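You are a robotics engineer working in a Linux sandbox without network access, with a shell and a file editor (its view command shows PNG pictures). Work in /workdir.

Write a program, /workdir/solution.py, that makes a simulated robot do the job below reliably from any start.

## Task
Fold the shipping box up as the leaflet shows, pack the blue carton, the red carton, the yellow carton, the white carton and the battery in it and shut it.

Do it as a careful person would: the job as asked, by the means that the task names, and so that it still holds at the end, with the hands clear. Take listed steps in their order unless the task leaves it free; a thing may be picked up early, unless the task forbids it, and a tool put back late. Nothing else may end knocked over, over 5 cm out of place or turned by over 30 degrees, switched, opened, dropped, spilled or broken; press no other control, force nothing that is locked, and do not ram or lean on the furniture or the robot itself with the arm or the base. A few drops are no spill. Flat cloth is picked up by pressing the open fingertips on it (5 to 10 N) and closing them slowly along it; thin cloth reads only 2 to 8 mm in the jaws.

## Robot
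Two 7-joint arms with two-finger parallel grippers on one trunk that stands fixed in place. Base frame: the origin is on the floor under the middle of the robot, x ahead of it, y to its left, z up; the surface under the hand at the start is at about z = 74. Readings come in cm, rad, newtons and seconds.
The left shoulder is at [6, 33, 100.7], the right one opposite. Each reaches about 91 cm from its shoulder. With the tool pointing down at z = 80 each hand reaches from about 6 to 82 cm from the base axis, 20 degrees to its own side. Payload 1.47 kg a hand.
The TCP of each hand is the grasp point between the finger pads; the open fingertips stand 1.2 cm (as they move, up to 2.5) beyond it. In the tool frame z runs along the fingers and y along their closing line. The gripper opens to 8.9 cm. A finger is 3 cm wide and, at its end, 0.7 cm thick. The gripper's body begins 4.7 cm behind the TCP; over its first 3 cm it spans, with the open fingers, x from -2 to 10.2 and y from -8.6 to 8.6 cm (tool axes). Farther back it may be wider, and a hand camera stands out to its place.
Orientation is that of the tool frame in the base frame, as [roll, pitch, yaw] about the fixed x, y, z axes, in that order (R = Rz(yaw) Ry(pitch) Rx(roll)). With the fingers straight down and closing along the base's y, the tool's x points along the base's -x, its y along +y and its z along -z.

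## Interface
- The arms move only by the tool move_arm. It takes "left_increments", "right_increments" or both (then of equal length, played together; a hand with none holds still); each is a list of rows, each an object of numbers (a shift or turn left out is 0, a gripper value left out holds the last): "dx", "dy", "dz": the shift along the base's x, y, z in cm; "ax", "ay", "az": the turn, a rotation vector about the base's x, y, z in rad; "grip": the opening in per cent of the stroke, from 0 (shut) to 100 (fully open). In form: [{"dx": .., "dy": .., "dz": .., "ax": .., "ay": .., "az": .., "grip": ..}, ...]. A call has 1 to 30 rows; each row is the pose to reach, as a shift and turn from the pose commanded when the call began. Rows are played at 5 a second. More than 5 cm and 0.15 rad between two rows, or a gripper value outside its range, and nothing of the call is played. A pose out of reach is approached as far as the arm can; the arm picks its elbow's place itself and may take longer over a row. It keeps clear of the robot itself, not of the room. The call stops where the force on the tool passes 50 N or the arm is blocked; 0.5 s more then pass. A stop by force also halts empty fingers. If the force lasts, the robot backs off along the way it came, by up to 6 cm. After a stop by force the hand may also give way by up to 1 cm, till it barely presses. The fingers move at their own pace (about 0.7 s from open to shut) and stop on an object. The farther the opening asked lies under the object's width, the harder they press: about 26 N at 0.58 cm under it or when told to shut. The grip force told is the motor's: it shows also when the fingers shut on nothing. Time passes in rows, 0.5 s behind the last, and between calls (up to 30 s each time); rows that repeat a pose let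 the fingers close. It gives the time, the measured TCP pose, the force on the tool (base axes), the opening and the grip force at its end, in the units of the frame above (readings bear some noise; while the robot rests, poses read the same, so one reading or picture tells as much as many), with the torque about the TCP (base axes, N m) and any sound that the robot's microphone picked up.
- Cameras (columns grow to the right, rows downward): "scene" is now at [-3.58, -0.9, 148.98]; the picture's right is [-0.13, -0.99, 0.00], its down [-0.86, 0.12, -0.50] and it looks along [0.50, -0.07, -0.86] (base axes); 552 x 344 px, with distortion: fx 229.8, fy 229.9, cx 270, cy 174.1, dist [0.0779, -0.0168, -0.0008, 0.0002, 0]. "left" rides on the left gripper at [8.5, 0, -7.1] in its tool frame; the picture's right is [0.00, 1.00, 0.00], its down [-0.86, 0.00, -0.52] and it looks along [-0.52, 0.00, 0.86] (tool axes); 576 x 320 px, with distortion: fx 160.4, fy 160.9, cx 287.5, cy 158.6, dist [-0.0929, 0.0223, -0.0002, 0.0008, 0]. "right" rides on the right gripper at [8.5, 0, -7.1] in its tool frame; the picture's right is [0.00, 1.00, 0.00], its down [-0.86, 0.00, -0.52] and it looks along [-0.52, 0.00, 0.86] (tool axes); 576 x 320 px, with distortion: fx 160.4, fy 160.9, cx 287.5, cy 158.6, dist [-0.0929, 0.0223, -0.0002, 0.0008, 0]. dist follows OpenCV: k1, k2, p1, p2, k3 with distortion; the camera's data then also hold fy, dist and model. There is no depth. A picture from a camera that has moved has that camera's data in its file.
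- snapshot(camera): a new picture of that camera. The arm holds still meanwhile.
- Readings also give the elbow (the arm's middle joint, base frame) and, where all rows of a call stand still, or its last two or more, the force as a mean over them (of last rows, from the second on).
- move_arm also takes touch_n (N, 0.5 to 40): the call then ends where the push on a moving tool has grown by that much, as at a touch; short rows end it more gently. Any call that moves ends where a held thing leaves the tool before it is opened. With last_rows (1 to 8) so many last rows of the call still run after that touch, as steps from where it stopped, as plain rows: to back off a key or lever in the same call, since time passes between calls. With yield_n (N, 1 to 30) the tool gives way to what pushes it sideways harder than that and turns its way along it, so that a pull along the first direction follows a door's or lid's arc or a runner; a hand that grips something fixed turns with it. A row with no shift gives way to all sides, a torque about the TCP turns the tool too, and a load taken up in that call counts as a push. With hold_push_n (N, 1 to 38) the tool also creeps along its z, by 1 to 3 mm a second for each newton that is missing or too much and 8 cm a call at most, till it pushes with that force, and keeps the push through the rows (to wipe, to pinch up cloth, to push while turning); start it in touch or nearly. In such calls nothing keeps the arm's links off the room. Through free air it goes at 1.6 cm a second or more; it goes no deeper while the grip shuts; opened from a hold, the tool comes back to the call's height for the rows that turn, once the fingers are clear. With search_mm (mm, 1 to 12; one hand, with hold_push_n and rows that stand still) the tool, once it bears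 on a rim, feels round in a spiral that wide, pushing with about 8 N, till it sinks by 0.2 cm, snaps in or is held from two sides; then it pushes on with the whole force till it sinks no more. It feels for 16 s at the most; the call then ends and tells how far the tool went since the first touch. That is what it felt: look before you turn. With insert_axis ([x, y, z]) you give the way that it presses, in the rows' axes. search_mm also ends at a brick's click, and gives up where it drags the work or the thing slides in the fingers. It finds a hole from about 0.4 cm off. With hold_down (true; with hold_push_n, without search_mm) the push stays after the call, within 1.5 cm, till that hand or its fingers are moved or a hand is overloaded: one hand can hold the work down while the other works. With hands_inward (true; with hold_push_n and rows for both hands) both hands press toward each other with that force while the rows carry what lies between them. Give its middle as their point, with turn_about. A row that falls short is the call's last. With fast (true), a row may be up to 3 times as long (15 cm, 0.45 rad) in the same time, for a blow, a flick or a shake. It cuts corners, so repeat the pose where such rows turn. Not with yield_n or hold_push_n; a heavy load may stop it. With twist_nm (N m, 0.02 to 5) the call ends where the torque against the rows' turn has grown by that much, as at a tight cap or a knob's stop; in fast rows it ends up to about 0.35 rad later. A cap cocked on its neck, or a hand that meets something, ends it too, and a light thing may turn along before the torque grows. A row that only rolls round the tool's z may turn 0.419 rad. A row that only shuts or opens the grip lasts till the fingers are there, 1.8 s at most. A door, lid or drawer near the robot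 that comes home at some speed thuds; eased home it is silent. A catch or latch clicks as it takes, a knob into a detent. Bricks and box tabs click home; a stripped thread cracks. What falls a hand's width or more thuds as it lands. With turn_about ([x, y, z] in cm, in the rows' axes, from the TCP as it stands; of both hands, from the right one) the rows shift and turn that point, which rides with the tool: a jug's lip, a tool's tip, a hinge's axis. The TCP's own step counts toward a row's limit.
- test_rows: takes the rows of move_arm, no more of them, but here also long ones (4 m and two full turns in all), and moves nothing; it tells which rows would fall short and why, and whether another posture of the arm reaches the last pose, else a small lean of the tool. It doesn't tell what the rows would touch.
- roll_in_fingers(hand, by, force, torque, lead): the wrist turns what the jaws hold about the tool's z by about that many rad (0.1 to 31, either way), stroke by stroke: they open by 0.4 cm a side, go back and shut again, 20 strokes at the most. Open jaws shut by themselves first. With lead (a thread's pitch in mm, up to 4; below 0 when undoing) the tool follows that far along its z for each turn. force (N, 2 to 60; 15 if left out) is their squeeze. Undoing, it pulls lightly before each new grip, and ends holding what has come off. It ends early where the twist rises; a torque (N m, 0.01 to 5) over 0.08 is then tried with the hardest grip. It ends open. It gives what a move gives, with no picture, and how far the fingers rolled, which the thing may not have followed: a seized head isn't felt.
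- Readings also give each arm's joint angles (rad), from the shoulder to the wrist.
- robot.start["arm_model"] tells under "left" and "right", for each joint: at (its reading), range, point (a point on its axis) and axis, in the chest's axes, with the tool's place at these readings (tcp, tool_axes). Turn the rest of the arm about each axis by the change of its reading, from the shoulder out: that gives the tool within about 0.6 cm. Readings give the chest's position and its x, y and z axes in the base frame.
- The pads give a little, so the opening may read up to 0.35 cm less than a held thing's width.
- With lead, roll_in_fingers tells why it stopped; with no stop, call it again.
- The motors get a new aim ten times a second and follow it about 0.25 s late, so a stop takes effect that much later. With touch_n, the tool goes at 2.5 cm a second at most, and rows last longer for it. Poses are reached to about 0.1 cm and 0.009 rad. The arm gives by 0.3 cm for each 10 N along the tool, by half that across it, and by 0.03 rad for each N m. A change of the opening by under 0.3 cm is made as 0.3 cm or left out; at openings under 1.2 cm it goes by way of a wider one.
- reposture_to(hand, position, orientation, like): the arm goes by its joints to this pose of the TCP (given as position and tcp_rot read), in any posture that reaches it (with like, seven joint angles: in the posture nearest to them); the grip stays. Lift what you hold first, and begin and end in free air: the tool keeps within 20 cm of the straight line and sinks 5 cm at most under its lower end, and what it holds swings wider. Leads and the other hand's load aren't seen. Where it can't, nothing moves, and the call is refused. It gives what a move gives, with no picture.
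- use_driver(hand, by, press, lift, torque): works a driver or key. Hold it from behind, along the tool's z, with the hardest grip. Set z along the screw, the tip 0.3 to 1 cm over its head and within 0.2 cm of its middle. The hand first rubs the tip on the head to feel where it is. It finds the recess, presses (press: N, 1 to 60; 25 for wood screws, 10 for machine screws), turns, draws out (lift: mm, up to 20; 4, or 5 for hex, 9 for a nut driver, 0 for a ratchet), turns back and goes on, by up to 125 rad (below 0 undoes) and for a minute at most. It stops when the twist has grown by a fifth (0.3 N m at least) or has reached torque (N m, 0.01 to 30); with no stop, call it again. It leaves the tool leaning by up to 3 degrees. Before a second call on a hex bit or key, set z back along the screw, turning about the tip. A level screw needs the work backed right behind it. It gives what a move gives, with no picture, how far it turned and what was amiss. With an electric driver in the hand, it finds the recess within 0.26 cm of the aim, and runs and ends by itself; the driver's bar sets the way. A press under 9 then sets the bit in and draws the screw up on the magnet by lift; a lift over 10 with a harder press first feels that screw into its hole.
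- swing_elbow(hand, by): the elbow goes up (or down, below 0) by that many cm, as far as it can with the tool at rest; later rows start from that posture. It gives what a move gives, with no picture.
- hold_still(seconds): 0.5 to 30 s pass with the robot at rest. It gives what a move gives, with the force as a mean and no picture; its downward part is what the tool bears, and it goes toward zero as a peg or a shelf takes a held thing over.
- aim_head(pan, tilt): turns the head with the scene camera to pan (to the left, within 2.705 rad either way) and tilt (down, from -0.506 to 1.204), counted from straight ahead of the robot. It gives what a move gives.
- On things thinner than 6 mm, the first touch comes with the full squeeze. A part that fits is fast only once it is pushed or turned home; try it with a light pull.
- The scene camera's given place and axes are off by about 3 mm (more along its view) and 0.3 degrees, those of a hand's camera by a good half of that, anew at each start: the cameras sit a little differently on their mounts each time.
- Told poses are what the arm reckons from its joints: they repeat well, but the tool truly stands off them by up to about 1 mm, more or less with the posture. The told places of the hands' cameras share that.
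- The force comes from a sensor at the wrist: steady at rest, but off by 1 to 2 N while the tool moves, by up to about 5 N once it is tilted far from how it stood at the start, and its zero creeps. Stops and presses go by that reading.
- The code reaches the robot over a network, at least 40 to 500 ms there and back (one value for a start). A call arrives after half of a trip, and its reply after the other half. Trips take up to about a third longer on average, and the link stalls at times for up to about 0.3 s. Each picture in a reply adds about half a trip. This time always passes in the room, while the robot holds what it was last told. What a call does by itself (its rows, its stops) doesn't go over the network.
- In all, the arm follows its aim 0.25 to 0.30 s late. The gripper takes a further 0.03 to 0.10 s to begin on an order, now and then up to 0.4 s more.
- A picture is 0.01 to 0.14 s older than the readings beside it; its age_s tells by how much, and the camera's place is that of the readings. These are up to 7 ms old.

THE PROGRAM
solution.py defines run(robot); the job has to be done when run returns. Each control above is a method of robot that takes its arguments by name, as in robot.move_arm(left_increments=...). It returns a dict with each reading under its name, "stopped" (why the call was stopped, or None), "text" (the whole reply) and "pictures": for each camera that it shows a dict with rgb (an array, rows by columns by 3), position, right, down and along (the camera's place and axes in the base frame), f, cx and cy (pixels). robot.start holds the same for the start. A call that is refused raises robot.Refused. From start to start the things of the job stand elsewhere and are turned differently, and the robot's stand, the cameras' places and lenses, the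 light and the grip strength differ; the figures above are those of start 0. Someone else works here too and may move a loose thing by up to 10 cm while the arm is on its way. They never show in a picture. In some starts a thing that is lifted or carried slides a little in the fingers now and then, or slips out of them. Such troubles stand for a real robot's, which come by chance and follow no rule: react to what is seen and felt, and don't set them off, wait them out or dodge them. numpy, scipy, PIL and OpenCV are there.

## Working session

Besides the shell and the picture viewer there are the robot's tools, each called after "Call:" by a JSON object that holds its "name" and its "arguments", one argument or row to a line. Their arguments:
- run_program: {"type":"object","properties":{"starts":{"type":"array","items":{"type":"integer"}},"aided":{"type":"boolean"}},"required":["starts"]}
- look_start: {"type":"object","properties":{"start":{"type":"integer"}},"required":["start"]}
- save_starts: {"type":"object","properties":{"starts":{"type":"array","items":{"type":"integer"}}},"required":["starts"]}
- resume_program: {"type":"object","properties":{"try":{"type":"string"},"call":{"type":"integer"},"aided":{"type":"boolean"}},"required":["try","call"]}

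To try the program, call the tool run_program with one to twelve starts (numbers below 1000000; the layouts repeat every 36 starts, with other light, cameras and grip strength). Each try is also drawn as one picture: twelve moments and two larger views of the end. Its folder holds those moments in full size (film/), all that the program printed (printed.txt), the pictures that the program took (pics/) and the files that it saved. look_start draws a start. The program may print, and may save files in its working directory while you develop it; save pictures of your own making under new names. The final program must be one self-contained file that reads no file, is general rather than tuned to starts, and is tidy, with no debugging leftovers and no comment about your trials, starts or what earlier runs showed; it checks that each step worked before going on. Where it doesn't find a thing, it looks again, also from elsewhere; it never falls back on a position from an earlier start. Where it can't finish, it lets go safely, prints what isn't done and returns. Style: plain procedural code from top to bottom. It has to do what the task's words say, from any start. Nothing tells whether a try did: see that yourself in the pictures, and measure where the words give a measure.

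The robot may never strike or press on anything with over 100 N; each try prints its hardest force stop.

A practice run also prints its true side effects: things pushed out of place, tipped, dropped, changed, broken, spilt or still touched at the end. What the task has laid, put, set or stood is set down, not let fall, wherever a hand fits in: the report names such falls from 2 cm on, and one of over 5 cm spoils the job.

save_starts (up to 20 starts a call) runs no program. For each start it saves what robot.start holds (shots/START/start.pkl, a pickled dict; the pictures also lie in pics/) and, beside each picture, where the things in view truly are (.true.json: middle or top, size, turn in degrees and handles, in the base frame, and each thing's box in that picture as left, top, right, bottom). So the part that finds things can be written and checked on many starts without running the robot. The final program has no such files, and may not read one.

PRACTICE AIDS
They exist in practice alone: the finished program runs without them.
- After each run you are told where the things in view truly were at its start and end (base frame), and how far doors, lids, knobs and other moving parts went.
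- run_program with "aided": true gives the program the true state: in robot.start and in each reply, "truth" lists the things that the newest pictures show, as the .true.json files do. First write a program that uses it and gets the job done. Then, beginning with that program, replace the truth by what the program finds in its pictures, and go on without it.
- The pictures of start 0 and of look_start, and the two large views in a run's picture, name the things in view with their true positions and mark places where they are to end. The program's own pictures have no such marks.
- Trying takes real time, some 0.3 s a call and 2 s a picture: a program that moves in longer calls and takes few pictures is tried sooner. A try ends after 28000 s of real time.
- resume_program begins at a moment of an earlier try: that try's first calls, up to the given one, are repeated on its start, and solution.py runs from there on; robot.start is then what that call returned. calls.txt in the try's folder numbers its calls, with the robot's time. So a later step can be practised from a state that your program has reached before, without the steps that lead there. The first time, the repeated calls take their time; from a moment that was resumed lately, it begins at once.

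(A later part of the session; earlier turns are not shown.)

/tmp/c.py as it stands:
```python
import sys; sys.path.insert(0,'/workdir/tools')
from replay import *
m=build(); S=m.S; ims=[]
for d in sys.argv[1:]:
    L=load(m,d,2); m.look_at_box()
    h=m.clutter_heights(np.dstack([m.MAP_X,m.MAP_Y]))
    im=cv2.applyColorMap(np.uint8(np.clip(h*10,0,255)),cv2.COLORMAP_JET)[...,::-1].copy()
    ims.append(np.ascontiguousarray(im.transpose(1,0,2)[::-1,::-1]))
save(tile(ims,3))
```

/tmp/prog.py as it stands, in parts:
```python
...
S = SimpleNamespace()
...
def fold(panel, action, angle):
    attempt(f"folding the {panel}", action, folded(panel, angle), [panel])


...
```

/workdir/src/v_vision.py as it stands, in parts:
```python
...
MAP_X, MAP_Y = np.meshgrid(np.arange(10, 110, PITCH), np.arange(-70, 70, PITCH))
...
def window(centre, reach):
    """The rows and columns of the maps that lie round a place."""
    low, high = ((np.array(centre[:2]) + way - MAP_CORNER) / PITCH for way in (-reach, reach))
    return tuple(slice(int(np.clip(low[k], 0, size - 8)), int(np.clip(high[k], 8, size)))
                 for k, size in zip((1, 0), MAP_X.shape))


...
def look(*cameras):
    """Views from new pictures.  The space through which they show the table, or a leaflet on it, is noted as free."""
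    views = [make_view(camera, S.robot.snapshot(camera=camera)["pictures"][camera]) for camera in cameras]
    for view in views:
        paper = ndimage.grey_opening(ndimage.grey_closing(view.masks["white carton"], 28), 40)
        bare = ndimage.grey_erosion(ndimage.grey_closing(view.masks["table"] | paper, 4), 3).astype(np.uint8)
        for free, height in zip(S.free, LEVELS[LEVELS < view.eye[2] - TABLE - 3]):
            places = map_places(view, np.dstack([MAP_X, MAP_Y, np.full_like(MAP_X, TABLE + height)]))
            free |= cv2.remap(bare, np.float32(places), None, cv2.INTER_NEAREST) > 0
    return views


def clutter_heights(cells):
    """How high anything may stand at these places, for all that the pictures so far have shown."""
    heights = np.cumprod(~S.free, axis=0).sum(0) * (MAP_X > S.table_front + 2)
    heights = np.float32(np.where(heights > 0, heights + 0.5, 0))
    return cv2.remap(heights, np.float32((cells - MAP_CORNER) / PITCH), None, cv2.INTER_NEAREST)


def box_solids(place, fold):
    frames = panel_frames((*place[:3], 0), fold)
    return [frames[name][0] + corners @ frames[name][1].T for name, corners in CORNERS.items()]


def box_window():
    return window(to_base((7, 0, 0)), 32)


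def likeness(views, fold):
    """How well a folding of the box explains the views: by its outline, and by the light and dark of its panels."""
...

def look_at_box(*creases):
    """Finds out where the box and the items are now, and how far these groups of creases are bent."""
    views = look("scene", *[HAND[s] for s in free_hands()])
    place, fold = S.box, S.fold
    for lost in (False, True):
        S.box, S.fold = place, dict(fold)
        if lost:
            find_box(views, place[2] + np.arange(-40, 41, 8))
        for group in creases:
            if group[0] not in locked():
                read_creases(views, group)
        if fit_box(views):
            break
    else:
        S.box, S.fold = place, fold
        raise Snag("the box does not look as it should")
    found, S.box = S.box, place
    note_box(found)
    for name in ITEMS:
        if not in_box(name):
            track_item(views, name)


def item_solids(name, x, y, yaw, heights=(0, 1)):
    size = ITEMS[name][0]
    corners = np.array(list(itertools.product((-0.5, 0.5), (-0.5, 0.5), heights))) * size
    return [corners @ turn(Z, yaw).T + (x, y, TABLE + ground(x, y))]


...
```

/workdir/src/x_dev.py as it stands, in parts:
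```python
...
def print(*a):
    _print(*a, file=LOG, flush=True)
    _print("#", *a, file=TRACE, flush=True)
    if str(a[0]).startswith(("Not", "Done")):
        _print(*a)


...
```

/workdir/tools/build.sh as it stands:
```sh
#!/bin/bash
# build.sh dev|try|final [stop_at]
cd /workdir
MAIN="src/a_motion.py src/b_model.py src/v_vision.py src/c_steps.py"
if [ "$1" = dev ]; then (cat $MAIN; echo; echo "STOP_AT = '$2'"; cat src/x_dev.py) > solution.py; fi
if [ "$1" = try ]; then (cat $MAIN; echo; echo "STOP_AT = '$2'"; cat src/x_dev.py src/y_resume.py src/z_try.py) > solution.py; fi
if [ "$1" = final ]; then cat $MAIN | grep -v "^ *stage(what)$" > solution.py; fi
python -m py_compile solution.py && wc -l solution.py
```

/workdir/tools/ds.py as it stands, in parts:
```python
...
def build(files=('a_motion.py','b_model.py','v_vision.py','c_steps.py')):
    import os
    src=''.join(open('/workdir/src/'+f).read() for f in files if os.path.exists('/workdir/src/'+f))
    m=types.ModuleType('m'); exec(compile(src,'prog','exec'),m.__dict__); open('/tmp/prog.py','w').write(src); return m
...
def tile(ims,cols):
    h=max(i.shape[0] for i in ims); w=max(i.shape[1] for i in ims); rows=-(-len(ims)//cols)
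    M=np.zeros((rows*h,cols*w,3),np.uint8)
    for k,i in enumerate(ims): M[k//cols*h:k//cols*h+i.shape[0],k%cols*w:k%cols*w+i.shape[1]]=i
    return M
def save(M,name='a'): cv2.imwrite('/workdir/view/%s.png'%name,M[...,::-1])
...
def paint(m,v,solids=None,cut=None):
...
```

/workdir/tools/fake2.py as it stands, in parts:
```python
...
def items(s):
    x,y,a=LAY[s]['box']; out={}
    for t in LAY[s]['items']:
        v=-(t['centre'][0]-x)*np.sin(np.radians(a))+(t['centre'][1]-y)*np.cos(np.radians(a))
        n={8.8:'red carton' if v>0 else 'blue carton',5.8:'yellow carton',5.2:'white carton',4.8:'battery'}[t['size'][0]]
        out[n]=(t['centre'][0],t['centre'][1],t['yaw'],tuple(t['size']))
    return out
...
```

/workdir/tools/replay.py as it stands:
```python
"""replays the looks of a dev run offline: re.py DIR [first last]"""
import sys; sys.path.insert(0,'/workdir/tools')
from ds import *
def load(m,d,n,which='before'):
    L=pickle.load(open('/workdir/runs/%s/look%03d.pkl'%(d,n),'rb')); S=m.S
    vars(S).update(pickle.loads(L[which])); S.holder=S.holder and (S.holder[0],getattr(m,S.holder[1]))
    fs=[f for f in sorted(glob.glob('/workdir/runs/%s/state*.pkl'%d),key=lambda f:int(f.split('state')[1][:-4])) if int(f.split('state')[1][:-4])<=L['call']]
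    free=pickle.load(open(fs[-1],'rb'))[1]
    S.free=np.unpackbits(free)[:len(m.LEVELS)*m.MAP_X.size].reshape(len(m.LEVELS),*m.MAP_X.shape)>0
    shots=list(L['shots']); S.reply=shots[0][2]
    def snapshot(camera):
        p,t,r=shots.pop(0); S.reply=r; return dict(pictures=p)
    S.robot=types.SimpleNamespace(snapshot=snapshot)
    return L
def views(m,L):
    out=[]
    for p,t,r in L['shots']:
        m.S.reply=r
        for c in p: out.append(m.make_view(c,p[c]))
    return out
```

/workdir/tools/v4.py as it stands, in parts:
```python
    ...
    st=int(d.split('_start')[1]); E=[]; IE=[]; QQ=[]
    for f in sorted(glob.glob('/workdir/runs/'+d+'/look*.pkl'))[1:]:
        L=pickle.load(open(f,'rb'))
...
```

View /workdir/view/a.png

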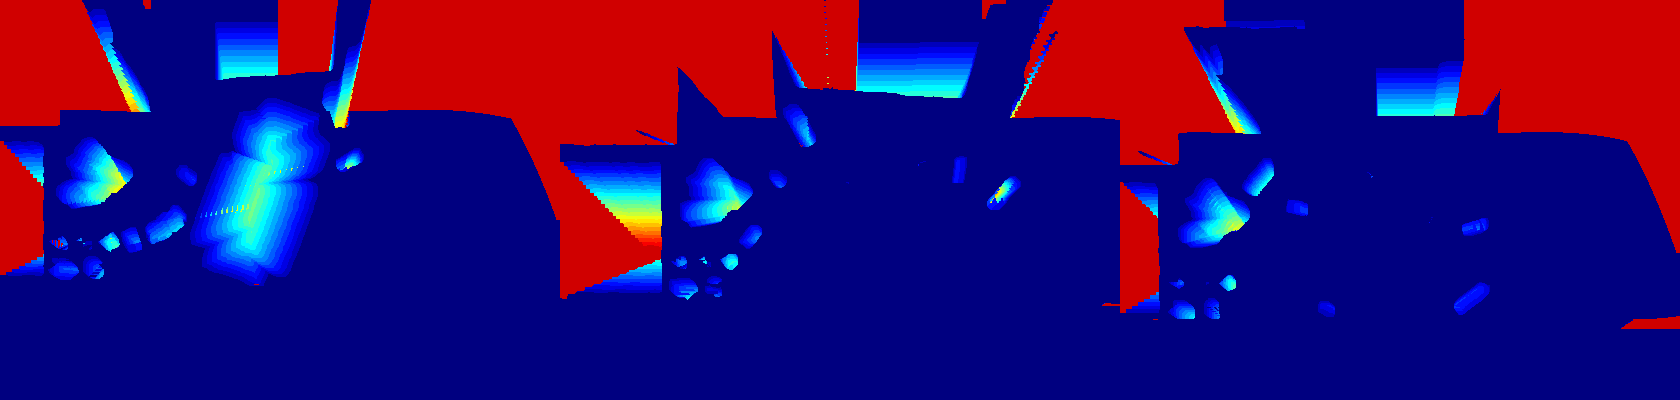

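```bash
cd /workdir && export OMP_NUM_THREADS=1 && python - <<'E'
p='src/v_vision.py'; s=open(p).read()
s=s.replace('''    """Views from new pictures.  The space through which they show the table, or a leaflet on it, is noted as free."""''','''    """Views from new pictures.  The space through which they show the table is noted as free."""''')
s=s.replace('''        paper = ndimage.grey_opening(ndimage.grey_closing(view.masks["white carton"], 28), 40)
        bare = ndimage.grey_erosion(ndimage.grey_closing(view.masks["table"] | paper, 4), 3).astype(np.uint8)
''','''        bare = ndimage.grey_erosion(ndimage.grey_closing(np.uint8(view.masks["table"]), 4), 3)
''')
s=s.replace('''    heights = np.cumprod(~S.free, axis=0).sum(0) * (MAP_X > S.table_front + 2)
''','''    leaflets = ndimage.grey_dilation(ndimage.grey_opening(~S.free[0] & (MAP_X > S.table_front), 68), 20)
    heights = np.cumprod(~S.free, axis=0).sum(0) * ~leaflets * (MAP_X > S.table_front + 2)
''')
open(p,'w').write(s)
E
python /tmp/c.py 057_start9 057_start13 057_start34; tools/build.sh dev
```

```text
1724 solution.py
```

View /workdir/view/a.png

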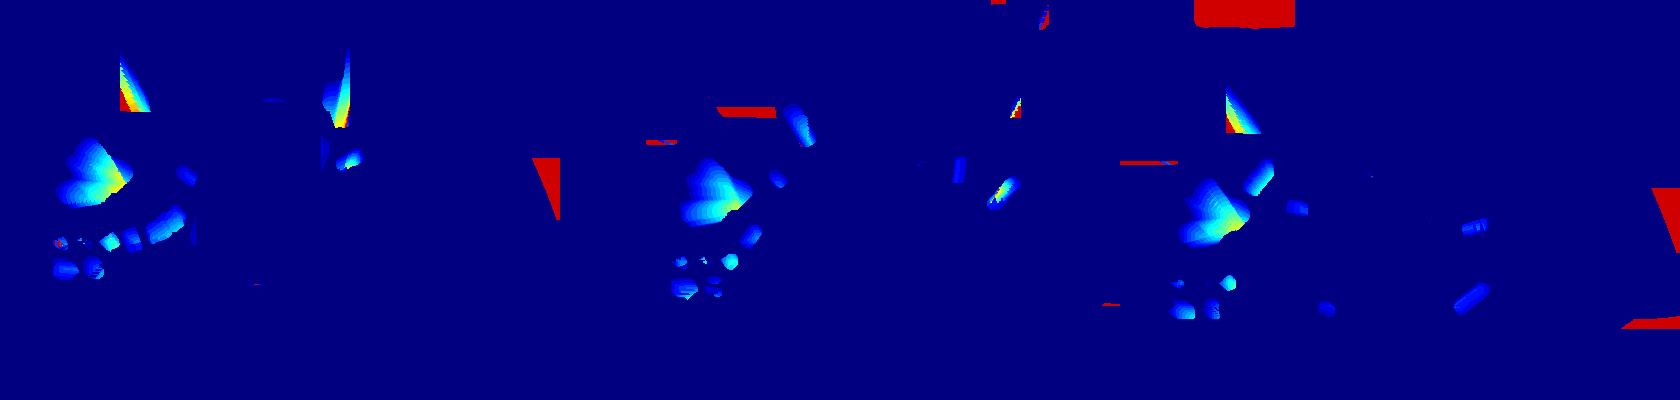

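```bash
cd /workdir && export OMP_NUM_THREADS=1 && python - <<'E'
p='src/v_vision.py'; s=open(p).read()
s=s.replace('''    leaflets = ndimage.grey_dilation(ndimage.grey_opening(~S.free[0] & (MAP_X > S.table_front), 68), 20)
    heights = np.cumprod(~S.free, axis=0).sum(0) * ~leaflets * (MAP_X > S.table_front + 2)
''','''    taken = ~S.free[0] & (MAP_X > S.table_front + 2)
    leaflets = ndimage.binary_dilation(ndimage.grey_opening(taken, 68), np.ones((3, 3)), 60, taken)
    heights = np.cumprod(~S.free, axis=0).sum(0) * (taken & ~leaflets)
''')
open(p,'w').write(s)
E
python /tmp/c.py 057_start9 057_start13 057_start34; tools/build.sh dev
```

```text
1725 solution.py
```

Call:
{"name": "run_program", "arguments": {
  "starts": [9,13,34,7],
  "aided": true
}}

```text
start 9: the program ran to its end; ended at 693 s after 335 calls; force stops 0; side effects: none; picture: runs/058_start9/film.png
truly, at the start (base frame, cm): shipping box middle [56.4, 6.2, 74.1], turned -110.0 degrees; carton middle [82.9, -14.2, 75.0], turned -161.0 degrees; shipping box inside top [56.5, 6.2, 74.3], turned -110.0 degrees; carton middle [53.8, 28.4, 75.0], turned 128.0 degrees; carton middle [69.8, -17.3, 74.9], turned -58.0 degrees; carton middle [49.7, 36.7, 75.0], turned 21.0 degrees; battery middle [66.1, 23.1, 74.8], turned 52.0 degrees; shipping box inner wall middle [42.3, 11.4, 74.1], turned to 0.0 degrees (shut 90.0, open 0.0); shipping box left front ear middle [51.2, 20.4, 74.1], turned to -0.0 degrees (shut 90.0, open 0.0); shipping box wall top middle [44.8, 10.5, 74.1], turned to -0.0 degrees (shut 90.0, open 0.0); shipping box front wall middle [47.4, 9.5, 74.1], turned to -0.0 degrees (shut 90.0, open 0.0); polish bottle middle [49.2, 42.0, 78.4], turned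 -90.0 degrees; shipping box left side middle [60.3, 17.1, 74.1], turned to 0.0 degrees (shut 90.0, open 0.0); pick tin middle [42.2, 45.5, 75.4], turned -90.0 degrees; shipping box right front ear middle [43.3, -1.3, 74.1], turned to -0.0 degrees (shut 90.0, open 0.0); oil bottle middle [49.2, 48.5, 77.8], turned -90.0 degrees
truly, at the end (base frame, cm): shipping box inside top [46.0, 1.4, 74.3], turned -86.0 degrees; shipping box left lid wing middle [45.4, 10.2, 77.0], turned to 87.7 degrees (shut 90.0, open 0.0); shipping box right lid wing middle [46.7, -7.3, 77.0], turned to 87.7 degrees (shut 90.0, open 0.0); shipping box left side middle [45.2, 10.5, 76.6], turned to 89.4 degrees (shut 90.0, open 0.0); shipping box right side middle [46.5, -7.8, 76.6], turned to 89.3 degrees (shut 90.0, open 0.0); polish bottle middle [49.2, 42.0, 78.4], turned -90.0 degrees; shipping box lid middle [46.3, 1.4, 78.8], turned to 90.4 degrees (shut 90.0, open 0.0); shipping box wall top middle [39.0, 0.9, 79.0], turned to 81.0 degrees (shut 90.0, open 0.0); shipping box back wall middle [53.0, 1.9, 76.6], turned to 90.7 degrees (shut 90.0, open 0.0); shipping box inner wall middle [39.4, 0.9, 76.7], turned to 98.0 degrees (shut 90.0, open 0.0); shipping box front wall middle [38.7, 0.9, 76.6], turned to 89.5 degrees (shut 90.0, open 0.0); pick tin middle [42.2, 45.5, 75.4], turned -90.0 degrees; oil bottle middle [49.2, 48.5, 77.8], turned -90.0 degrees; duster middle [64.8, 46.1, 76.0], its own corners [[58.4, 53.3, 76.8], [63.5, 45.3, 74.1], [61.9, 40.9, 75.9], [70.0, 54.0, 74.1]], 26% lying open; fret eraser middle [42.2, 53.5, 75.5], turned 0.0 degrees; lube bottle middle [49.2, 54.5, 77.0], turned -90.0 degrees
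truly, parts that move: shipping box inner wall turns from 90 (shut) to 0 (open) degrees: 0 at the start, 0 to 128.5 on the way, 98 at the end; shipping box left front ear turns from 90 (shut) to 0 (open) degrees: -0 at the start, -2.6 to 168.6 on the way, 89.6 at the end; shipping box wall top turns from 90 (shut) to 0 (open) degrees: -0 at the start, -0 to 89.1 on the way, 81 at the end; shipping box front wall turns from 90 (shut) to 0 (open) degrees: -0 at the start, -0 to 91.3 on the way, 89.5 at the end; shipping box left side turns from 90 (shut) to 0 (open) degrees: 0 at the start, 0 to 135.7 on the way, 89.4 at the end; shipping box right front ear turns from 90 (shut) to 0 (open) degrees: -0 at the start, -0.1 to 170 on the way, 89.6 at the end; shipping box left back ear turns from 90 (shut) to 0 (open) degrees: 0 at the start, -2.5 to 168.5 on the way, 96.1 at the end; shipping box right back ear turns from 90 (shut) to 0 (open) degrees: 0 at the start, -0.2 to 166.9 on the way, 95.7 at the end
Done: the box is folded, packed and shut.

start 13: the program ran to its end; ended at 627 s after 306 calls; force stops 0; side effects: none; picture: runs/058_start13/film.png
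truly, at the start (base frame, cm): shipping box middle [54.5, -14.2, 74.1], turned -75.0 degrees; carton middle [61.2, -41.0, 75.0], turned -42.0 degrees; shipping box inside top [54.7, -14.2, 74.3], turned -75.0 degrees; carton middle [77.7, 9.6, 75.0], turned -151.0 degrees; carton middle [67.1, -30.2, 74.9], turned -7.0 degrees; carton middle [50.5, 21.8, 75.0], turned -37.0 degrees; battery middle [65.1, 15.4, 74.8], turned 43.0 degrees; polish bottle middle [44.2, 27.0, 78.4], turned -90.0 degrees; shipping box left side middle [51.5, -3.0, 74.1], turned to 0.0 degrees (shut 90.0, open 0.0); shipping box right front ear middle [48.1, -27.9, 74.1], turned to -0.0 degrees (shut 90.0, open 0.0); shipping box right side middle [57.5, -25.4, 74.1], turned to 0.0 degrees (shut 90.0, open 0.0); shipping box left front ear middle [42.1, -5.6, 74.1], turned to -0.0 degrees (shut 90.0, open 0.0); oil bottle middle [44.2, 33.5, 77.8], turned -90.0 degrees; pick tin middle [37.2, 30.5, 75.4], turned -90.0 degrees; shipping box left back ear middle [60.7, -0.6, 74.1], turned to 0.0 degrees (shut 90.0, open 0.0); shipping box right back ear middle [66.7, -22.9, 74.1], turned to 0.0 degrees (shut 90.0, open 0.0)
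truly, at the end (base frame, cm): shipping box inside top [42.1, -7.2, 74.3], turned -91.0 degrees; shipping box left lid wing middle [42.3, 1.6, 76.9], turned to 87.8 degrees (shut 90.0, open 0.0); shipping box left side middle [42.1, 2.0, 76.6], turned to 89.8 degrees (shut 90.0, open 0.0); polish bottle middle [44.2, 27.0, 78.4], turned -90.0 degrees; shipping box right lid wing middle [42.1, -16.0, 76.9], turned to 87.8 degrees (shut 90.0, open 0.0); shipping box right side middle [41.9, -16.4, 76.6], turned to 89.6 degrees (shut 90.0, open 0.0); pick tin middle [37.2, 30.5, 75.4], turned -90.0 degrees; shipping box lid middle [42.4, -7.2, 78.7], turned to 91.3 degrees (shut 90.0, open 0.0); oil bottle middle [44.2, 33.5, 77.8], turned -90.0 degrees; shipping box wall top middle [35.1, -7.1, 79.0], turned to 78.8 degrees (shut 90.0, open 0.0); shipping box inner wall middle [35.5, -7.1, 76.7], turned to 100.2 degrees (shut 90.0, open 0.0); shipping box back wall middle [49.1, -7.3, 76.6], turned to 90.7 degrees (shut 90.0, open 0.0); shipping box front wall middle [34.8, -7.1, 76.6], turned to 89.5 degrees (shut 90.0, open 0.0); duster middle [59.8, 31.1, 76.0], its own corners [[53.4, 38.3, 76.8], [58.5, 30.3, 74.1], [56.9, 25.9, 75.9], [65.0, 39.0, 74.1]], 26% lying open; lube bottle middle [44.2, 39.5, 77.0], turned -90.0 degrees; fret eraser middle [37.2, 38.5, 75.5], turned 0.0 degrees
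truly, parts that move: shipping box left side turns from 90 (shut) to 0 (open) degrees: 0 at the start, 0 to 134 on the way, 89.8 at the end; shipping box right front ear turns from 90 (shut) to 0 (open) degrees: -0 at the start, -1.4 to 166 on the way, 89.6 at the end; shipping box right side turns from 90 (shut) to 0 (open) degrees: 0 at the start, 0 to 135 on the way, 89.6 at the end; shipping box left front ear turns from 90 (shut) to 0 (open) degrees: -0 at the start, -0 to 166.4 on the way, 89.6 at the end; shipping box left back ear turns from 90 (shut) to 0 (open) degrees: 0 at the start, -0.2 to 166.4 on the way, 95.2 at the end; shipping box right back ear turns from 90 (shut) to 0 (open) degrees: 0 at the start, -1.4 to 166.2 on the way, 95.1 at the end; shipping box left lid wing turns from 90 (shut) to 0 (open) degrees: 0 at the start, 0 to 103.6 on the way, 87.8 at the end; shipping box back wall turns from 90 (shut) to 0 (open) degrees: -0 at the start, -1.4 to 90.7 on the way, 90.7 at the end
Done: the box is folded, packed and shut.

start 34: the program ran to its end; ended at 739 s after 400 calls; force stops 0; side effects: none; picture: runs/058_start34/film.png
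truly, at the start (base frame, cm): shipping box middle [50.3, 6.3, 74.1], turned -124.0 degrees; carton middle [34.9, -18.2, 75.0], turned 128.0 degrees; shipping box inside top [50.5, 6.2, 74.3], turned -124.0 degrees; carton middle [65.3, 34.6, 75.0], turned 140.0 degrees; carton middle [52.9, -19.0, 74.9], turned 106.0 degrees; carton middle [57.8, 25.0, 75.0], turned 78.0 degrees; battery middle [32.6, 17.7, 74.8], turned -117.0 degrees; shipping box right back ear middle [51.8, -8.6, 74.1], turned to 0.0 degrees (shut 90.0, open 0.0); shipping box right side middle [43.8, -3.3, 74.1], turned to 0.0 degrees (shut 90.0, open 0.0); shipping box right lid wing middle [60.1, -13.0, 74.1], turned to 0.0 degrees (shut 90.0, open 0.0); shipping box right front ear middle [35.8, 2.2, 74.1], turned to -0.0 degrees (shut 90.0, open 0.0); polish bottle middle [39.2, 42.0, 78.4], turned -90.0 degrees; shipping box back wall middle [58.3, 1.0, 74.1], turned to -0.0 degrees (shut 90.0, open 0.0); shipping box left front ear middle [48.7, 21.4, 74.1], turned to -0.0 degrees (shut 90.0, open 0.0); shipping box lid middle [65.8, -4.1, 74.1], turned to -0.0 degrees (shut 90.0, open 0.0); shipping box inner wall middle [37.9, 14.7, 74.1], turned to 0.0 degrees (shut 90.0, open 0.0)
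truly, at the end (base frame, cm): shipping box middle [46.2, 0.3, 74.1], turned -90.0 degrees; carton middle [34.9, -18.2, 75.0], turned 128.0 degrees; shipping box inside top [46.3, 0.3, 74.3], turned -90.0 degrees; carton middle [46.5, 5.7, 75.3], turned -180.0 degrees; carton middle [47.7, 0.4, 75.2], turned 90.0 degrees; carton middle [43.3, 0.3, 75.3], turned 90.0 degrees; battery middle [32.6, 17.7, 74.8], turned -117.0 degrees; shipping box left side middle [46.1, 9.5, 76.6], turned to 90.4 degrees (shut 90.0, open 0.0); shipping box right side middle [46.2, -8.8, 76.6], turned to 90.7 degrees (shut 90.0, open 0.0); shipping box left lid wing middle [61.4, 10.1, 82.8], turned to 56.6 degrees (shut 90.0, open 0.0); shipping box right lid wing middle [61.4, -9.3, 82.8], turned to 56.4 degrees (shut 90.0, open 0.0); shipping box left back ear middle [52.7, 6.8, 76.5], turned to 95.5 degrees (shut 90.0, open 0.0); shipping box right back ear middle [52.6, -6.1, 76.5], turned to 98.4 degrees (shut 90.0, open 0.0); shipping box wall top middle [39.3, 0.3, 79.0], turned to 81.1 degrees (shut 90.0, open 0.0); polish bottle middle [39.2, 42.0, 78.4], turned -90.0 degrees; shipping box inner wall middle [39.7, 0.3, 76.7], turned to 97.9 degrees (shut 90.0, open 0.0)
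truly, parts that move: shipping box right back ear turns from 90 (shut) to 0 (open) degrees: 0 at the start, -2 to 166 on the way, 98.4 at the end; shipping box right side turns from 90 (shut) to 0 (open) degrees: 0 at the start, 0 to 135.4 on the way, 90.7 at the end; shipping box right lid wing turns from 90 (shut) to 0 (open) degrees: 0 at the start, 0 to 102.8 on the way, 56.4 at the end; shipping box right front ear turns from 90 (shut) to 0 (open) degrees: -0 at the start, -2 to 166.6 on the way, 89.6 at the end; shipping box back wall turns from 90 (shut) to 0 (open) degrees: -0 at the start, -1.5 to 42.8 on the way, 40.7 at the end; shipping box left front ear turns from 90 (shut) to 0 (open) degrees: -0 at the start, -1.7 to 166.1 on the way, 89.6 at the end; shipping box lid turns from 90 (shut) to 0 (open) degrees: -0 at the start, -2.5 to 8.8 on the way, -1.5 at the end; shipping box inner wall turns from 90 (shut) to 0 (open) degrees: 0 at the start, 0 to 127.2 on the way, 97.9 at the end
Not finished: gave up at packing the items.

start 7: the program ran to its end; ended at 719 s after 384 calls; force stops 0; side effects: none; picture: runs/058_start7/film.png
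truly, at the start (base frame, cm): shipping box middle [49.6, 9.2, 74.1], turned -61.0 degrees; carton middle [41.6, -10.6, 75.0], turned 95.0 degrees; shipping box inside top [49.8, 9.3, 74.3], turned -61.0 degrees; carton middle [53.6, 40.9, 75.0], turned 24.0 degrees; carton middle [55.4, -10.4, 74.9], turned -123.0 degrees; carton middle [50.1, 32.5, 75.0], turned 30.0 degrees; battery middle [39.6, 32.9, 74.8], turned -67.0 degrees; shipping box right front ear middle [46.6, -5.6, 74.1], turned to -0.0 degrees (shut 90.0, open 0.0); shipping box right side middle [55.2, -0.9, 74.1], turned to 0.0 degrees (shut 90.0, open 0.0); shipping box front wall middle [41.2, 4.6, 74.1], turned to -0.0 degrees (shut 90.0, open 0.0); shipping box wall top middle [38.8, 3.3, 74.1], turned to -0.0 degrees (shut 90.0, open 0.0); shipping box inner wall middle [36.5, 2.0, 74.1], turned to 0.0 degrees (shut 90.0, open 0.0); polish bottle middle [44.2, 47.0, 78.4], turned -90.0 degrees; shipping box right back ear middle [63.5, 3.7, 74.1], turned to 0.0 degrees (shut 90.0, open 0.0); shipping box back wall middle [58.0, 13.8, 74.1], turned to -0.0 degrees (shut 90.0, open 0.0); shipping box left front ear middle [35.5, 14.7, 74.1], turned to -0.0 degrees (shut 90.0, open 0.0)
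truly, at the end (base frame, cm): shipping box middle [43.2, 10.9, 74.1], turned -90.0 degrees; carton middle [43.6, 5.3, 75.3], turned 0.0 degrees; shipping box inside top [43.4, 10.9, 74.3], turned -90.0 degrees; carton middle [43.4, 16.2, 75.3], turned 0.0 degrees; carton middle [44.5, 10.8, 75.2], turned -90.0 degrees; carton middle [40.3, 10.7, 75.3], turned -89.0 degrees; battery middle [39.6, 32.9, 74.8], turned -67.0 degrees; shipping box right side middle [43.3, 1.7, 76.6], turned to 89.1 degrees (shut 90.0, open 0.0); shipping box left side middle [43.2, 20.0, 76.6], turned to 91.1 degrees (shut 90.0, open 0.0); shipping box right lid wing middle [58.4, 1.2, 82.9], turned to 56.8 degrees (shut 90.0, open 0.0); shipping box left lid wing middle [58.4, 20.6, 82.9], turned to 57.1 degrees (shut 90.0, open 0.0); polish bottle middle [44.2, 47.0, 78.4], turned -90.0 degrees; shipping box right back ear middle [49.8, 4.4, 76.6], turned to 95.7 degrees (shut 90.0, open 0.0); shipping box left back ear middle [49.8, 17.3, 76.5], turned to 94.5 degrees (shut 90.0, open 0.0); shipping box wall top middle [36.4, 10.9, 79.0], turned to 81.3 degrees (shut 90.0, open 0.0); pick tin middle [37.2, 50.5, 75.4], turned -90.0 degrees
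truly, parts that move: shipping box right front ear turns from 90 (shut) to 0 (open) degrees: -0 at the start, -1 to 166.2 on the way, 89.6 at the end; shipping box right side turns from 90 (shut) to 0 (open) degrees: 0 at the start, 0 to 134.7 on the way, 89.1 at the end; shipping box front wall turns from 90 (shut) to 0 (open) degrees: -0 at the start, -0 to 91.3 on the way, 89.5 at the end; shipping box wall top turns from 90 (shut) to 0 (open) degrees: -0 at the start, -0 to 89.1 on the way, 81.3 at the end; shipping box inner wall turns from 90 (shut) to 0 (open) degrees: 0 at the start, 0 to 124.6 on the way, 97.8 at the end; shipping box right back ear turns from 90 (shut) to 0 (open) degrees: 0 at the start, -0.9 to 166.8 on the way, 95.7 at the end; shipping box back wall turns from 90 (shut) to 0 (open) degrees: -0 at the start, -1.9 to 42.8 on the way, 41.1 at the end; shipping box left front ear turns from 90 (shut) to 0 (open) degrees: -0 at the start, -0.1 to 168.6 on the way, 89.6 at the end
Not finished: gave up at packing the items.
```

```bash
cd /workdir; cat runs/058_start34/log.txt | cut -c1-170; sed -n '/placing the box\|packing the items/,$p' runs/058_start7/log.txt | cut -c1-150 | head -60
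```

```text
== finding the blank  (call 0, t=0)
   L1 box 50.4 6.3 -34 err 0.07 0.01 0.0 blu:? red:? yel:? whi:? bat:?
   L2 box 50.4 6.3 -34 err 0.06 0.04 -0.0
== folding the left side  (call 19, t=33)
   L3 box 50.5 6.4 -34 err 0.04 -0.02 -0.0
   L4 box 50.5 6.4 -34 err 0.10 -0.05 0.2 ls=78
== folding the right side  (call 36, t=76)
   L5 box 50.1 6.0 -34 err 0.06 0.06 0.3 ls=76
   L6 box 50.0 6.1 -33 err -0.06 -0.10 0.6 ls=74 rs=135(79)
== folding the right front ear  (call 56, t=126)
   L7 box 50.0 6.1 -34 err -0.01 -0.06 0.5 ls=74 rs=135(79) rfe=30(97)
== folding the right front ear  (call 64, t=147)
   L8 box 50.0 6.1 -33 err -0.08 -0.11 -0.3 ls=73 rs=134(79)
== folding the left front ear  (call 72, t=168)
   L9 box 50.0 6.6 -33 err 0.07 -0.10 -0.4 ls=72 rs=94(79)
   L10 box 50.1 6.7 -33 err 0.05 -0.07 -0.2 ls=77 rs=83(79)
== raising the front wall  (call 87, t=203)
   L11 box 50.0 6.8 -33 err 0.09 0.01 -0.2 ls=79 rs=91
   L12 box 50.0 6.8 -33 err 0.02 -0.10 -0.3 fw=38 iw=29 ls=78 rs=92
== locking the front wall  (call 104, t=239)
   NOTE c116 seat_tabs: heard: click, click
   L13 box 50.1 7.0 -33 err 0.02 0.07 -0.1
== drawing the box near  (call 124, t=281)
   L14 box 50.1 6.9 -33 err 0.03 0.02 -0.1
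   L15 box 45.1 10.3 -33 err -0.02 0.01 -0.0
== folding the left back ear  (call 133, t=294)
   L16 box 45.1 10.3 -33 err 0.03 -0.04 0.2
== folding the right back ear  (call 141, t=313)
   L17 box 45.1 10.4 -33 err -0.04 0.08 0.3
   L18 box 45.1 10.3 -32 err -0.08 0.01 -0.4 rbe=67(95)
== folding the right back ear  (call 156, t=349)
   L19 box 45.2 10.3 -32 err -0.05 0.02 -0.4
== folding the back wall  (call 164, t=367)
   L20 box 43.2 0.3 -20 err -0.04 -0.01 -0.2 bw=43 bat:0.7/-0
== folding the lid flap  (call 174, t=390)
   L21 box 43.2 0.3 -20 err -0.00 0.02 -0.2 bw=41 flap=60 bat:0.7/1
== folding the right lid wing  (call 181, t=417)
   L22 box 43.2 0.3 -20 err -0.02 -0.02 0.0 bw=40 flap=59 rlw=55 bat:0.7/-0
== folding the left lid wing  (call 188, t=440)
   L23 box 43.2 0.3 -20 err -0.01 -0.01 0.2 bw=40 flap=60 rlw=54
   L24 box 43.2 0.3 20 err -0.02 -0.09 -0.2 bw=39 flap=61 rlw=55
   L25 box 43.2 0.3 20 err -0.04 -0.13 -0.3 bw=40 flap=60 llw=57 rlw=56
== placing the box for packing  (call 206, t=479)
   L26 box 46.2 0.3 0 err -0.04 -0.04 0.1 bw=40 flap=56 llw=56 rlw=55
== packing the items  (call 213, t=490)
   L27 blue carton blu:?
packing the items: the blue carton is not where it was thought to be
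   L28 box 46.2 0.3 0 err -0.05 -0.05 0.1 bw=40 flap=54 llw=56 rlw=56
== packing the items  (call 222, t=500)
   L29 blue carton blu:?
packing the items: the blue carton is not where it was thought to be
   L30 box 46.2 0.2 0 err -0.04 -0.06 0.1 bw=40 flap=54 llw=56 rlw=56
== packing the items  (call 231, t=511)
   L31 blue carton blu:?
packing the items: the blue carton is not where it was thought to be
   L32 box 46.1 0.2 0 err -0.06 -0.06 0.1 bw=40 flap=54 llw=56 rlw=56
== packing the items  (call 240, t=521)
   L33 red carton [19.2 34.3] -40 red:0.1/1
   L34 red carton [19.2 34.4] -40 red:0.0/1
   L35 red carton [0.1 5.4] -0 red:0.3/0
   L36 box 46.2 0.2 0 err -0.05 -0.06 0.2 bw=40 flap=54 llw=56 rlw=56
== packing the items  (call 256, t=549)
   L37 yellow carton [  6.7 -19.5] -74 yel:0.2/0
   L38 yellow carton [  6.9 -19.4] -74 yel:0.2/0
   L39 yellow carton [ 1.3 -0. ] -90 yel:0.3/0
   L40 box 46.2 0.3 0 err -0.04 -0.04 0.2 bw=40 flap=54 llw=56 rlw=56
== packing the items  (call 272, t=578)
   L41 white carton [11.4 30.9] 77 whi:0.0/1
   L42 white carton [11.6 30.9] 76 whi:0.2/-1
   L43 white carton [-2.8  0.7] 89 whi:0.7/-0
   L44 box 46.2 0.3 0 err -0.04 -0.04 0.1 bw=40 flap=54 llw=56 rlw=56 whi:0.7/-0
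== packing the items  (call 288, t=609)
   L45 battery bat:?
packing the items: the battery is not where it was thought to be
   L46 box 46.2 0.2 0 err -0.03 -0.06 0.2 bw=40 flap=54 llw=56 rlw=56
== packing the items  (call 297, t=619)
   L47 battery bat:?
packing the items: the battery is not where it was thought to be
   L48 box 46.2 0.3 0 err -0.05 -0.05 0.2 bw=40 flap=54 llw=56 rlw=56
== packing the items  (call 306, t=630)
   L49 yellow carton [1.6 0.2] 90 yel:0.1/0
   L50 box 46.2 0.3 0 err -0.04 -0.04 0.2 bw=40 flap=54 llw=56 rlw=56
== packing the items  (call 312, t=637)
   L51 battery bat:?
packing the items: the battery is not where it was thought to be
   L52 box 46.2 0.2 0 err -0.04 -0.06 0.1 bw=40 flap=54 llw=56 rlw=56
== packing the items  (call 321, t=647)
   L53 blue carton blu:?
packing the items: the blue carton is not where it was thought to be
   L54 box 46.2 0.2 0 err -0.04 -0.05 0.2 bw=40 flap=54 llw=56 rlw=56 whi:0.8/-1
== packing the items  (call 330, t=658)
   L55 blue carton blu:?
packing the items: the blue carton is not where it was thought to be
   L56 box 46.1 0.3 0 err -0.05 -0.05 0.2 bw=40 flap=54 llw=56 rlw=56 whi:0.8/-0
== packing the items  (call 339, t=668)
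   L57 blue carton blu:?
packing the items: the blue carton is not where it was thought to be
   L58 box 46.2 0.3 0 err -0.03 -0.04 0.2 bw=40 flap=54 llw=56 rlw=56 whi:0.8/-1
== packing the items  (call 348, t=678)
   L59 battery bat:?
packing the items: the battery is not where it was thought to be
   L60 box 46.2 0.2 0 err -0.04 -0.05 0.2 bw=40 flap=54 llw=57 rlw=56
== packing the items  (call 357, t=689)
   L61 battery bat:?
packing the items: the battery is not where it was thought to be
   L62 box 46.2 0.2 0 err -0.04 -0.06 0.1 bw=40 flap=54 llw=56 rlw=56
== packing the items  (call 366, t=699)
   L63 battery bat:?
packing the items: the battery is not where it was thought to be
   L64 box 46.1 0.2 0 err -0.09 -0.05 0.2 bw=40 flap=54 llw=56 rlw=56
== packing the items  (call 375, t=710)
   L65 blue carton blu:?
packing the items: the blue carton is not where it was thought to be
   L66 box 46.1 0.2 0 err -0.06 -0.06 0.2 bw=40 flap=54 llw=56 rlw=56 whi:0.8/-1
== packing the items  (call 384, t=721)
   L67 blue carton blu:?
packing the items: the blue carton is not where it was thought to be
   L68 box 46.2 0.2 0 err -0.04 -0.05 0.2 bw=40 flap=54 llw=56 rlw=56 whi:0.8/-1
Not finished: gave up at packing the items.
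   L69 box 46.2 0.2 0 err -0.04 -0.05 0.2 bw=40 flap=54 llw=56 rlw=56 whi:0.8/-1
   cpu 50
== placing the box for packing  (call 188, t=446)
   L24 box 43.2 10.8 0 err -0.03 -0.15 0.2 bw=40 flap=63 lbe=93 llw=57 rlw=56
== packing the items  (call 195, t=458)
   L25 blue carton [ -1.5 -21.8] -86 blu:0.1/-1
   L26 blue carton [ -1.4 -21.7] -85 blu:0.3/-0
   L27 blue carton [ 0.1 -5.6] -1 blu:0.3/-1
   L28 box 43.2 10.7 0 err -0.04 -0.15 0.2 bw=40 flap=63 lbe=93 llw=57 rlw=56
== packing the items  (call 211, t=488)
   L29 red carton [10.6 30.2] 24 red:0.1/0
   L30 red carton [10.6 30.1] 24 red:0.0/1
   L31 red carton [0.2 5.4] 0 red:0.0/0
   L32 box 43.1 10.8 0 err -0.05 -0.11 0.1 bw=40 flap=64 lbe=93 llw=57 rlw=56
== packing the items  (call 227, t=516)
   L33 yellow carton [ 12.3 -21.4] 57 yel:0.2/-0
   L34 yellow carton [ 12.3 -21.3] 56 yel:0.1/-1
   L35 yellow carton [ 1.2 -0. ] -89 yel:0.2/1
   L36 box 43.1 10.8 0 err -0.06 -0.11 0.1 bw=40 flap=63 lbe=93 llw=57 rlw=56
== packing the items  (call 244, t=548)
   L37 white carton [ 6.9 21.8] 28 whi:0.1/-2
   L38 white carton [ 6.8 21.6] 29 whi:0.2/-1
   L39 white carton [-2.8  0.2] 89 whi:0.3/-2
   L40 box 43.1 10.8 0 err -0.05 -0.11 0.0 bw=40 flap=64 lbe=93 llw=57 rlw=57
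== packing the items  (call 260, t=578)
   L41 battery bat:?
packing the items: the battery is not where it was thought to be
   L42 box 43.2 10.8 -0 err -0.03 -0.13 -0.0 bw=40 flap=65 lbe=93 llw=57 rlw=56 whi:0.7/0
== packing the items  (call 269, t=587)
   L43 battery bat:?
packing the items: the battery is not where it was thought to be
   L44 box 43.1 10.8 0 err -0.05 -0.14 0.1 bw=40 flap=63 lbe=93 llw=57 rlw=56 whi:1.0/3
== packing the items  (call 278, t=597)
   L45 battery bat:?
packing the items: the battery is not where it was thought to be
   L46 box 43.2 10.8 0 err -0.04 -0.11 0.0 bw=40 flap=64 lbe=93 llw=57 rlw=56 whi:1.2/3
== packing the items  (call 287, t=607)
   L47 white carton [-2.8 -0.1] -90 whi:0.0/-1
   L48 box 43.2 10.8 0 err -0.03 -0.12 0.1 bw=40 flap=65 lbe=93 llw=57 rlw=56
== packing the items  (call 293, t=615)
   L49 battery bat:?
packing the items: the battery is not where it was thought to be
   L50 box 43.2 10.8 0 err -0.04 -0.13 0.2 bw=40 flap=63 lbe=93 llw=57 rlw=56 whi:0.9/1
== packing the items  (call 302, t=624)
   L51 battery bat:?
packing the items: the battery is not where it was thought to be
   L52 box 43.2 10.8 0 err -0.04 -0.14 0.1 bw=40 flap=64 lbe=93 llw=57 rlw=56 whi:1.1/2
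== packing the items  (call 311, t=634)
   L53 battery bat:?
packing the items: the battery is not where it was thought to be
   L54 box 43.2 10.8 0 err -0.04 -0.10 0.1 bw=40 flap=63 lbe=93 llw=57 rlw=56 whi:1.2/2
== packing the items  (call 320, t=643)
   L55 white carton [-2.8 -0.1] -90 whi:0.0/-1
   L56 box 43.1 10.8 0 err -0.05 -0.10 0.0 bw=40 flap=64 lbe=93 llw=57 rlw=56
== packing the items  (call 326, t=652)
   L57 battery bat:?
packing the items: the battery is not where it was thought to be
   L58 box 43.2 10.8 0 err -0.05 -0.13 0.1 bw=40 flap=63 lbe=93 llw=57 rlw=56 whi:0.7/1
== packing the items  (call 335, t=663)
   L59 battery bat:?
packing the items: the battery is not where it was thought to be
   L60 box 43.2 10.8 0 err -0.03 -0.13 0.0 bw=40 flap=64 lbe=93 llw=57 rlw=56 whi:1.0/1
```

```bash
cd /workdir && export OMP_NUM_THREADS=1 && cat > tools/showlook.py <<'E'
"""showlook.py DIR n [thing]: pictures, and maps with the model after the look"""
import sys; sys.path.insert(0,'/workdir/tools')
from replay import *
m=build(); S=m.S; d=sys.argv[1]; ims=[]
for n in map(int,sys.argv[2].split(',')):
    L=load(m,d,n,'after'); vs=views(m,L)
    for v,(p,t,r) in zip(vs,L['shots']):
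        cut=m.box_window(); sol=m.box_solids(S.box,S.fold)
        if len(sys.argv)>3:
            B=pickle.loads(L['before']); T=S.items.get(sys.argv[3]) or B['items'][sys.argv[3]]; cut=m.window(T,14); sol=m.item_solids(sys.argv[3],*T[:3])
        ims.append(np.hstack([cv2.resize(list(p.values())[0]['rgb'],(540,300)),cv2.resize(paint(m,v,sol,cut),(300,300),interpolation=cv2.INTER_NEAREST)]))
save(tile(ims,2))
E
python tools/showlook.py 058_start34 6,18
```

```text
(no output)
```

View /workdir/view/a.png

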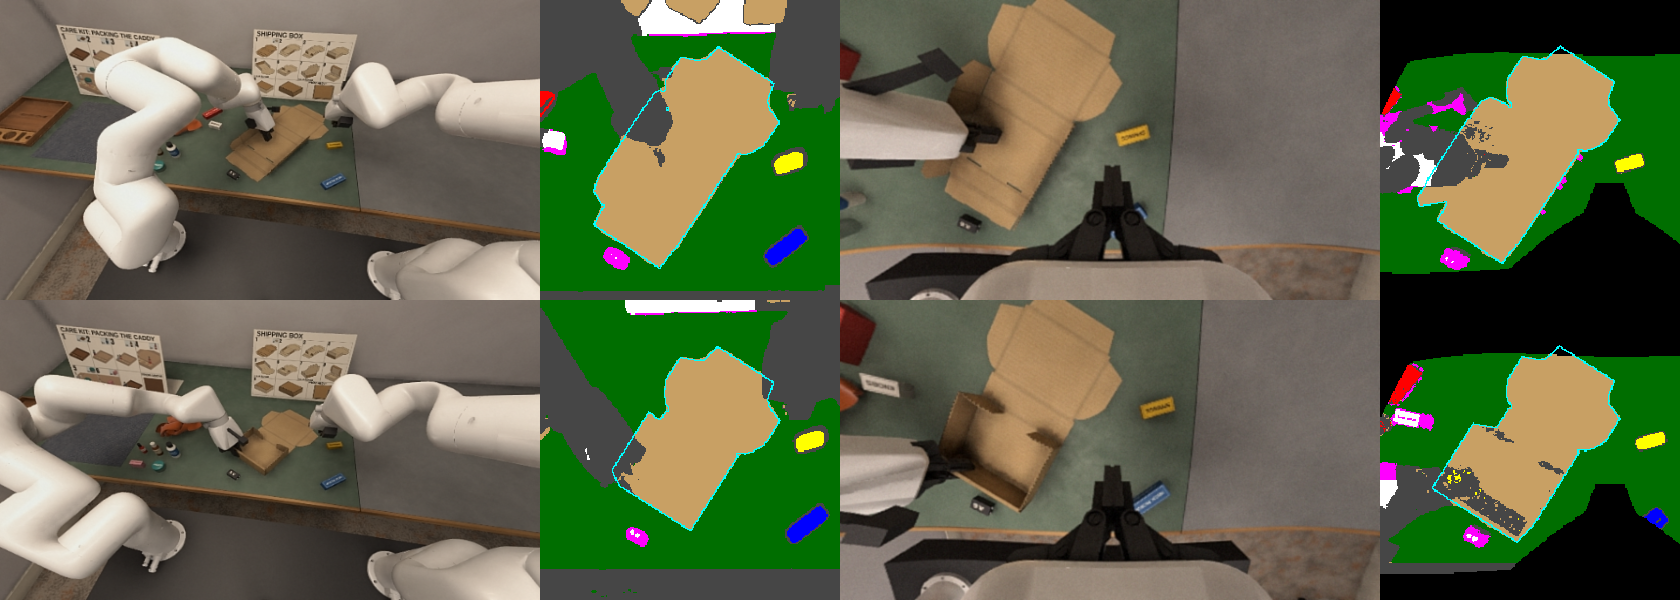

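```bash
cd /workdir && export OMP_NUM_THREADS=1 && python - <<'E'
p='src/v_vision.py'; s=open(p).read()
s=s.replace('''    taken = ~S.free[0] & (MAP_X > S.table_front + 2)
    leaflets = ndimage.binary_dilation(ndimage.grey_opening(taken, 68), np.ones((3, 3)), 60, taken)
    heights = np.cumprod(~S.free, axis=0).sum(0) * (taken & ~leaflets)
''','''    heights = np.cumprod(~S.free, axis=0).sum(0) * (MAP_X > S.table_front + 2)
''')
open(p,'w').write(s)
E
cat > tools/ears.py <<'E'
import sys; sys.path.insert(0,'/workdir/tools')
from replay import *
np.set_printoptions(precision=0,suppress=True,linewidth=200)
m=build(); S=m.S
def truth(L):
    f={}
    for p,T,r in L['shots']:
        for t in (T.get('things',T) if isinstance(T,dict) else T):
            if 'now' in t and t['name'].startswith('shipping box'): f[t['name'][13:]]=t['now']
    return f
for d in sys.argv[1:]:
    fs=sorted(glob.glob('/workdir/runs/'+d+'/look*.pkl')); done=set()
    for n in range(2,len(fs)+1):
        L=load(m,d,n,'after')
        if L['kind']!='look_at_box' or not (' ear' in L['tag'] or ' side' in L['tag']): continue
        name=L['tag'].replace('folding the ',''); T=truth(L); S.fold.update(T); vs=views(m,L)
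        r=np.array([m.likeness(vs,{**S.fold,name:a}) for a in (0,20,40,55,70,80,96)])
        print(d,n,name,'%.0f'%T.get(name,-1),r-r[-1 if 'ear' in name else -2])
E
python tools/ears.py 058_start34 058_start7 058_start9 058_start13
```

```text
058_start34 3 left side 0 [123. 100.  66.  36.   4.   0.  -9.]
058_start34 4 left side 79 [-163. -146. -110.  -74.  -15.    0.  -47.]
058_start34 5 right side 0 [137. 130. 100.  66.  23.   0.  11.]
058_start34 6 right side 79 [-135. -123.  -98.  -64.  -22.    0.   -4.]
058_start34 7 right front ear 97 [-26. -28. -30. -30. -25. -19.   0.]
058_start34 8 right front ear 99 [-22. -22. -24. -24. -21. -17.   0.]
058_start34 9 left front ear -1 [20.  6.  2.  0.  0.  0.  0.]
058_start34 10 left front ear 96 [-6. -4. -2. -2. -1. -1.  0.]
058_start34 16 left back ear 96 [-16. -15. -14. -15. -12.  -8.   0.]
058_start34 17 right back ear -1 [10.  0. -1. -1. -1. -0.  0.]
058_start34 18 right back ear 95 [-4. -4. -2.  1.  4.  5.  0.]
058_start34 19 right back ear 99 [-6. -6. -4. -1.  2.  2.  0.]
058_start7 3 right side 0 [122. 104.  73.  40.   3.   0.  -5.]
058_start7 4 right side 79 [-98. -75. -39.  -4.  10.   0. -43.]
058_start7 5 left side 0 [132. 127. 100.  69.  27.   0.  -3.]
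058_start7 6 left side 78 [-141. -126.  -98.  -65.  -20.    0.   -7.]
058_start7 7 left front ear 97 [-47. -48. -49. -46. -37. -26.   0.]
058_start7 8 right front ear -1 [10.  1. -2. -2. -2. -2.  0.]
058_start7 9 right front ear 96 [-8. -4. -2. -2. -1. -1.  0.]
058_start7 15 left back ear 95 [-16. -17. -15. -12.  -7.  -2.   0.]
058_start7 16 right back ear -1 [33.  5.  1.  0. -1. -1.  0.]
058_start7 17 right back ear 96 [-17. -16. -16. -16. -13.  -9.   0.]
058_start9 3 left side 0 [123. 103.  69.  38.   4.   0.  -7.]
058_start9 4 left side 79 [-183. -158. -122.  -83.   -8.    0.  -54.]
058_start9 5 right side 0 [118. 110.  80.  50.  12.   0.   9.]
058_start9 6 right side 78 [-119. -100.  -70.  -35.    1.    0.  -12.]
058_start9 7 right front ear 95 [-24. -25. -27. -27. -23. -16.   0.]
058_start9 8 left front ear -1 [34.  7.  2.  1.  1. -0.  0.]
058_start9 9 left front ear 96 [-12. -10.  -9.  -9.  -8.  -8.   0.]
058_start9 15 left back ear 96 [-13. -13. -12. -12. -11.  -8.   0.]
058_start9 16 right back ear -0 [14.  2. -0. -1. -1. -1.  0.]
058_start9 17 right back ear 96 [-7. -7. -6. -5. -3. -0.  0.]
058_start13 3 right side 0 [109.  95.  64.  34.   3.   0.  -5.]
058_start13 4 right side 79 [-156. -135. -101.  -63.   -6.    0.  -46.]
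058_start13 5 left side 0 [125. 114.  84.  51.  11.   0.   2.]
058_start13 6 left side 78 [-139. -118.  -83.  -47.   -4.    0.  -16.]
058_start13 7 left front ear 97 [-30. -31. -31. -31. -27. -21.   0.]
058_start13 8 right front ear -1 [14.  3. -0. -0. -1. -1.  0.]
058_start13 9 right front ear 95 [-16. -14. -12. -11. -12. -11.   0.]
058_start13 15 left back ear 96 [-6. -7. -7. -6. -4. -1.  0.]
058_start13 16 right back ear -1 [32.  8.  3.  2.  1. -0.  0.]
058_start13 17 right back ear 95 [-9. -9. -8. -7. -6. -4.  0.]
```

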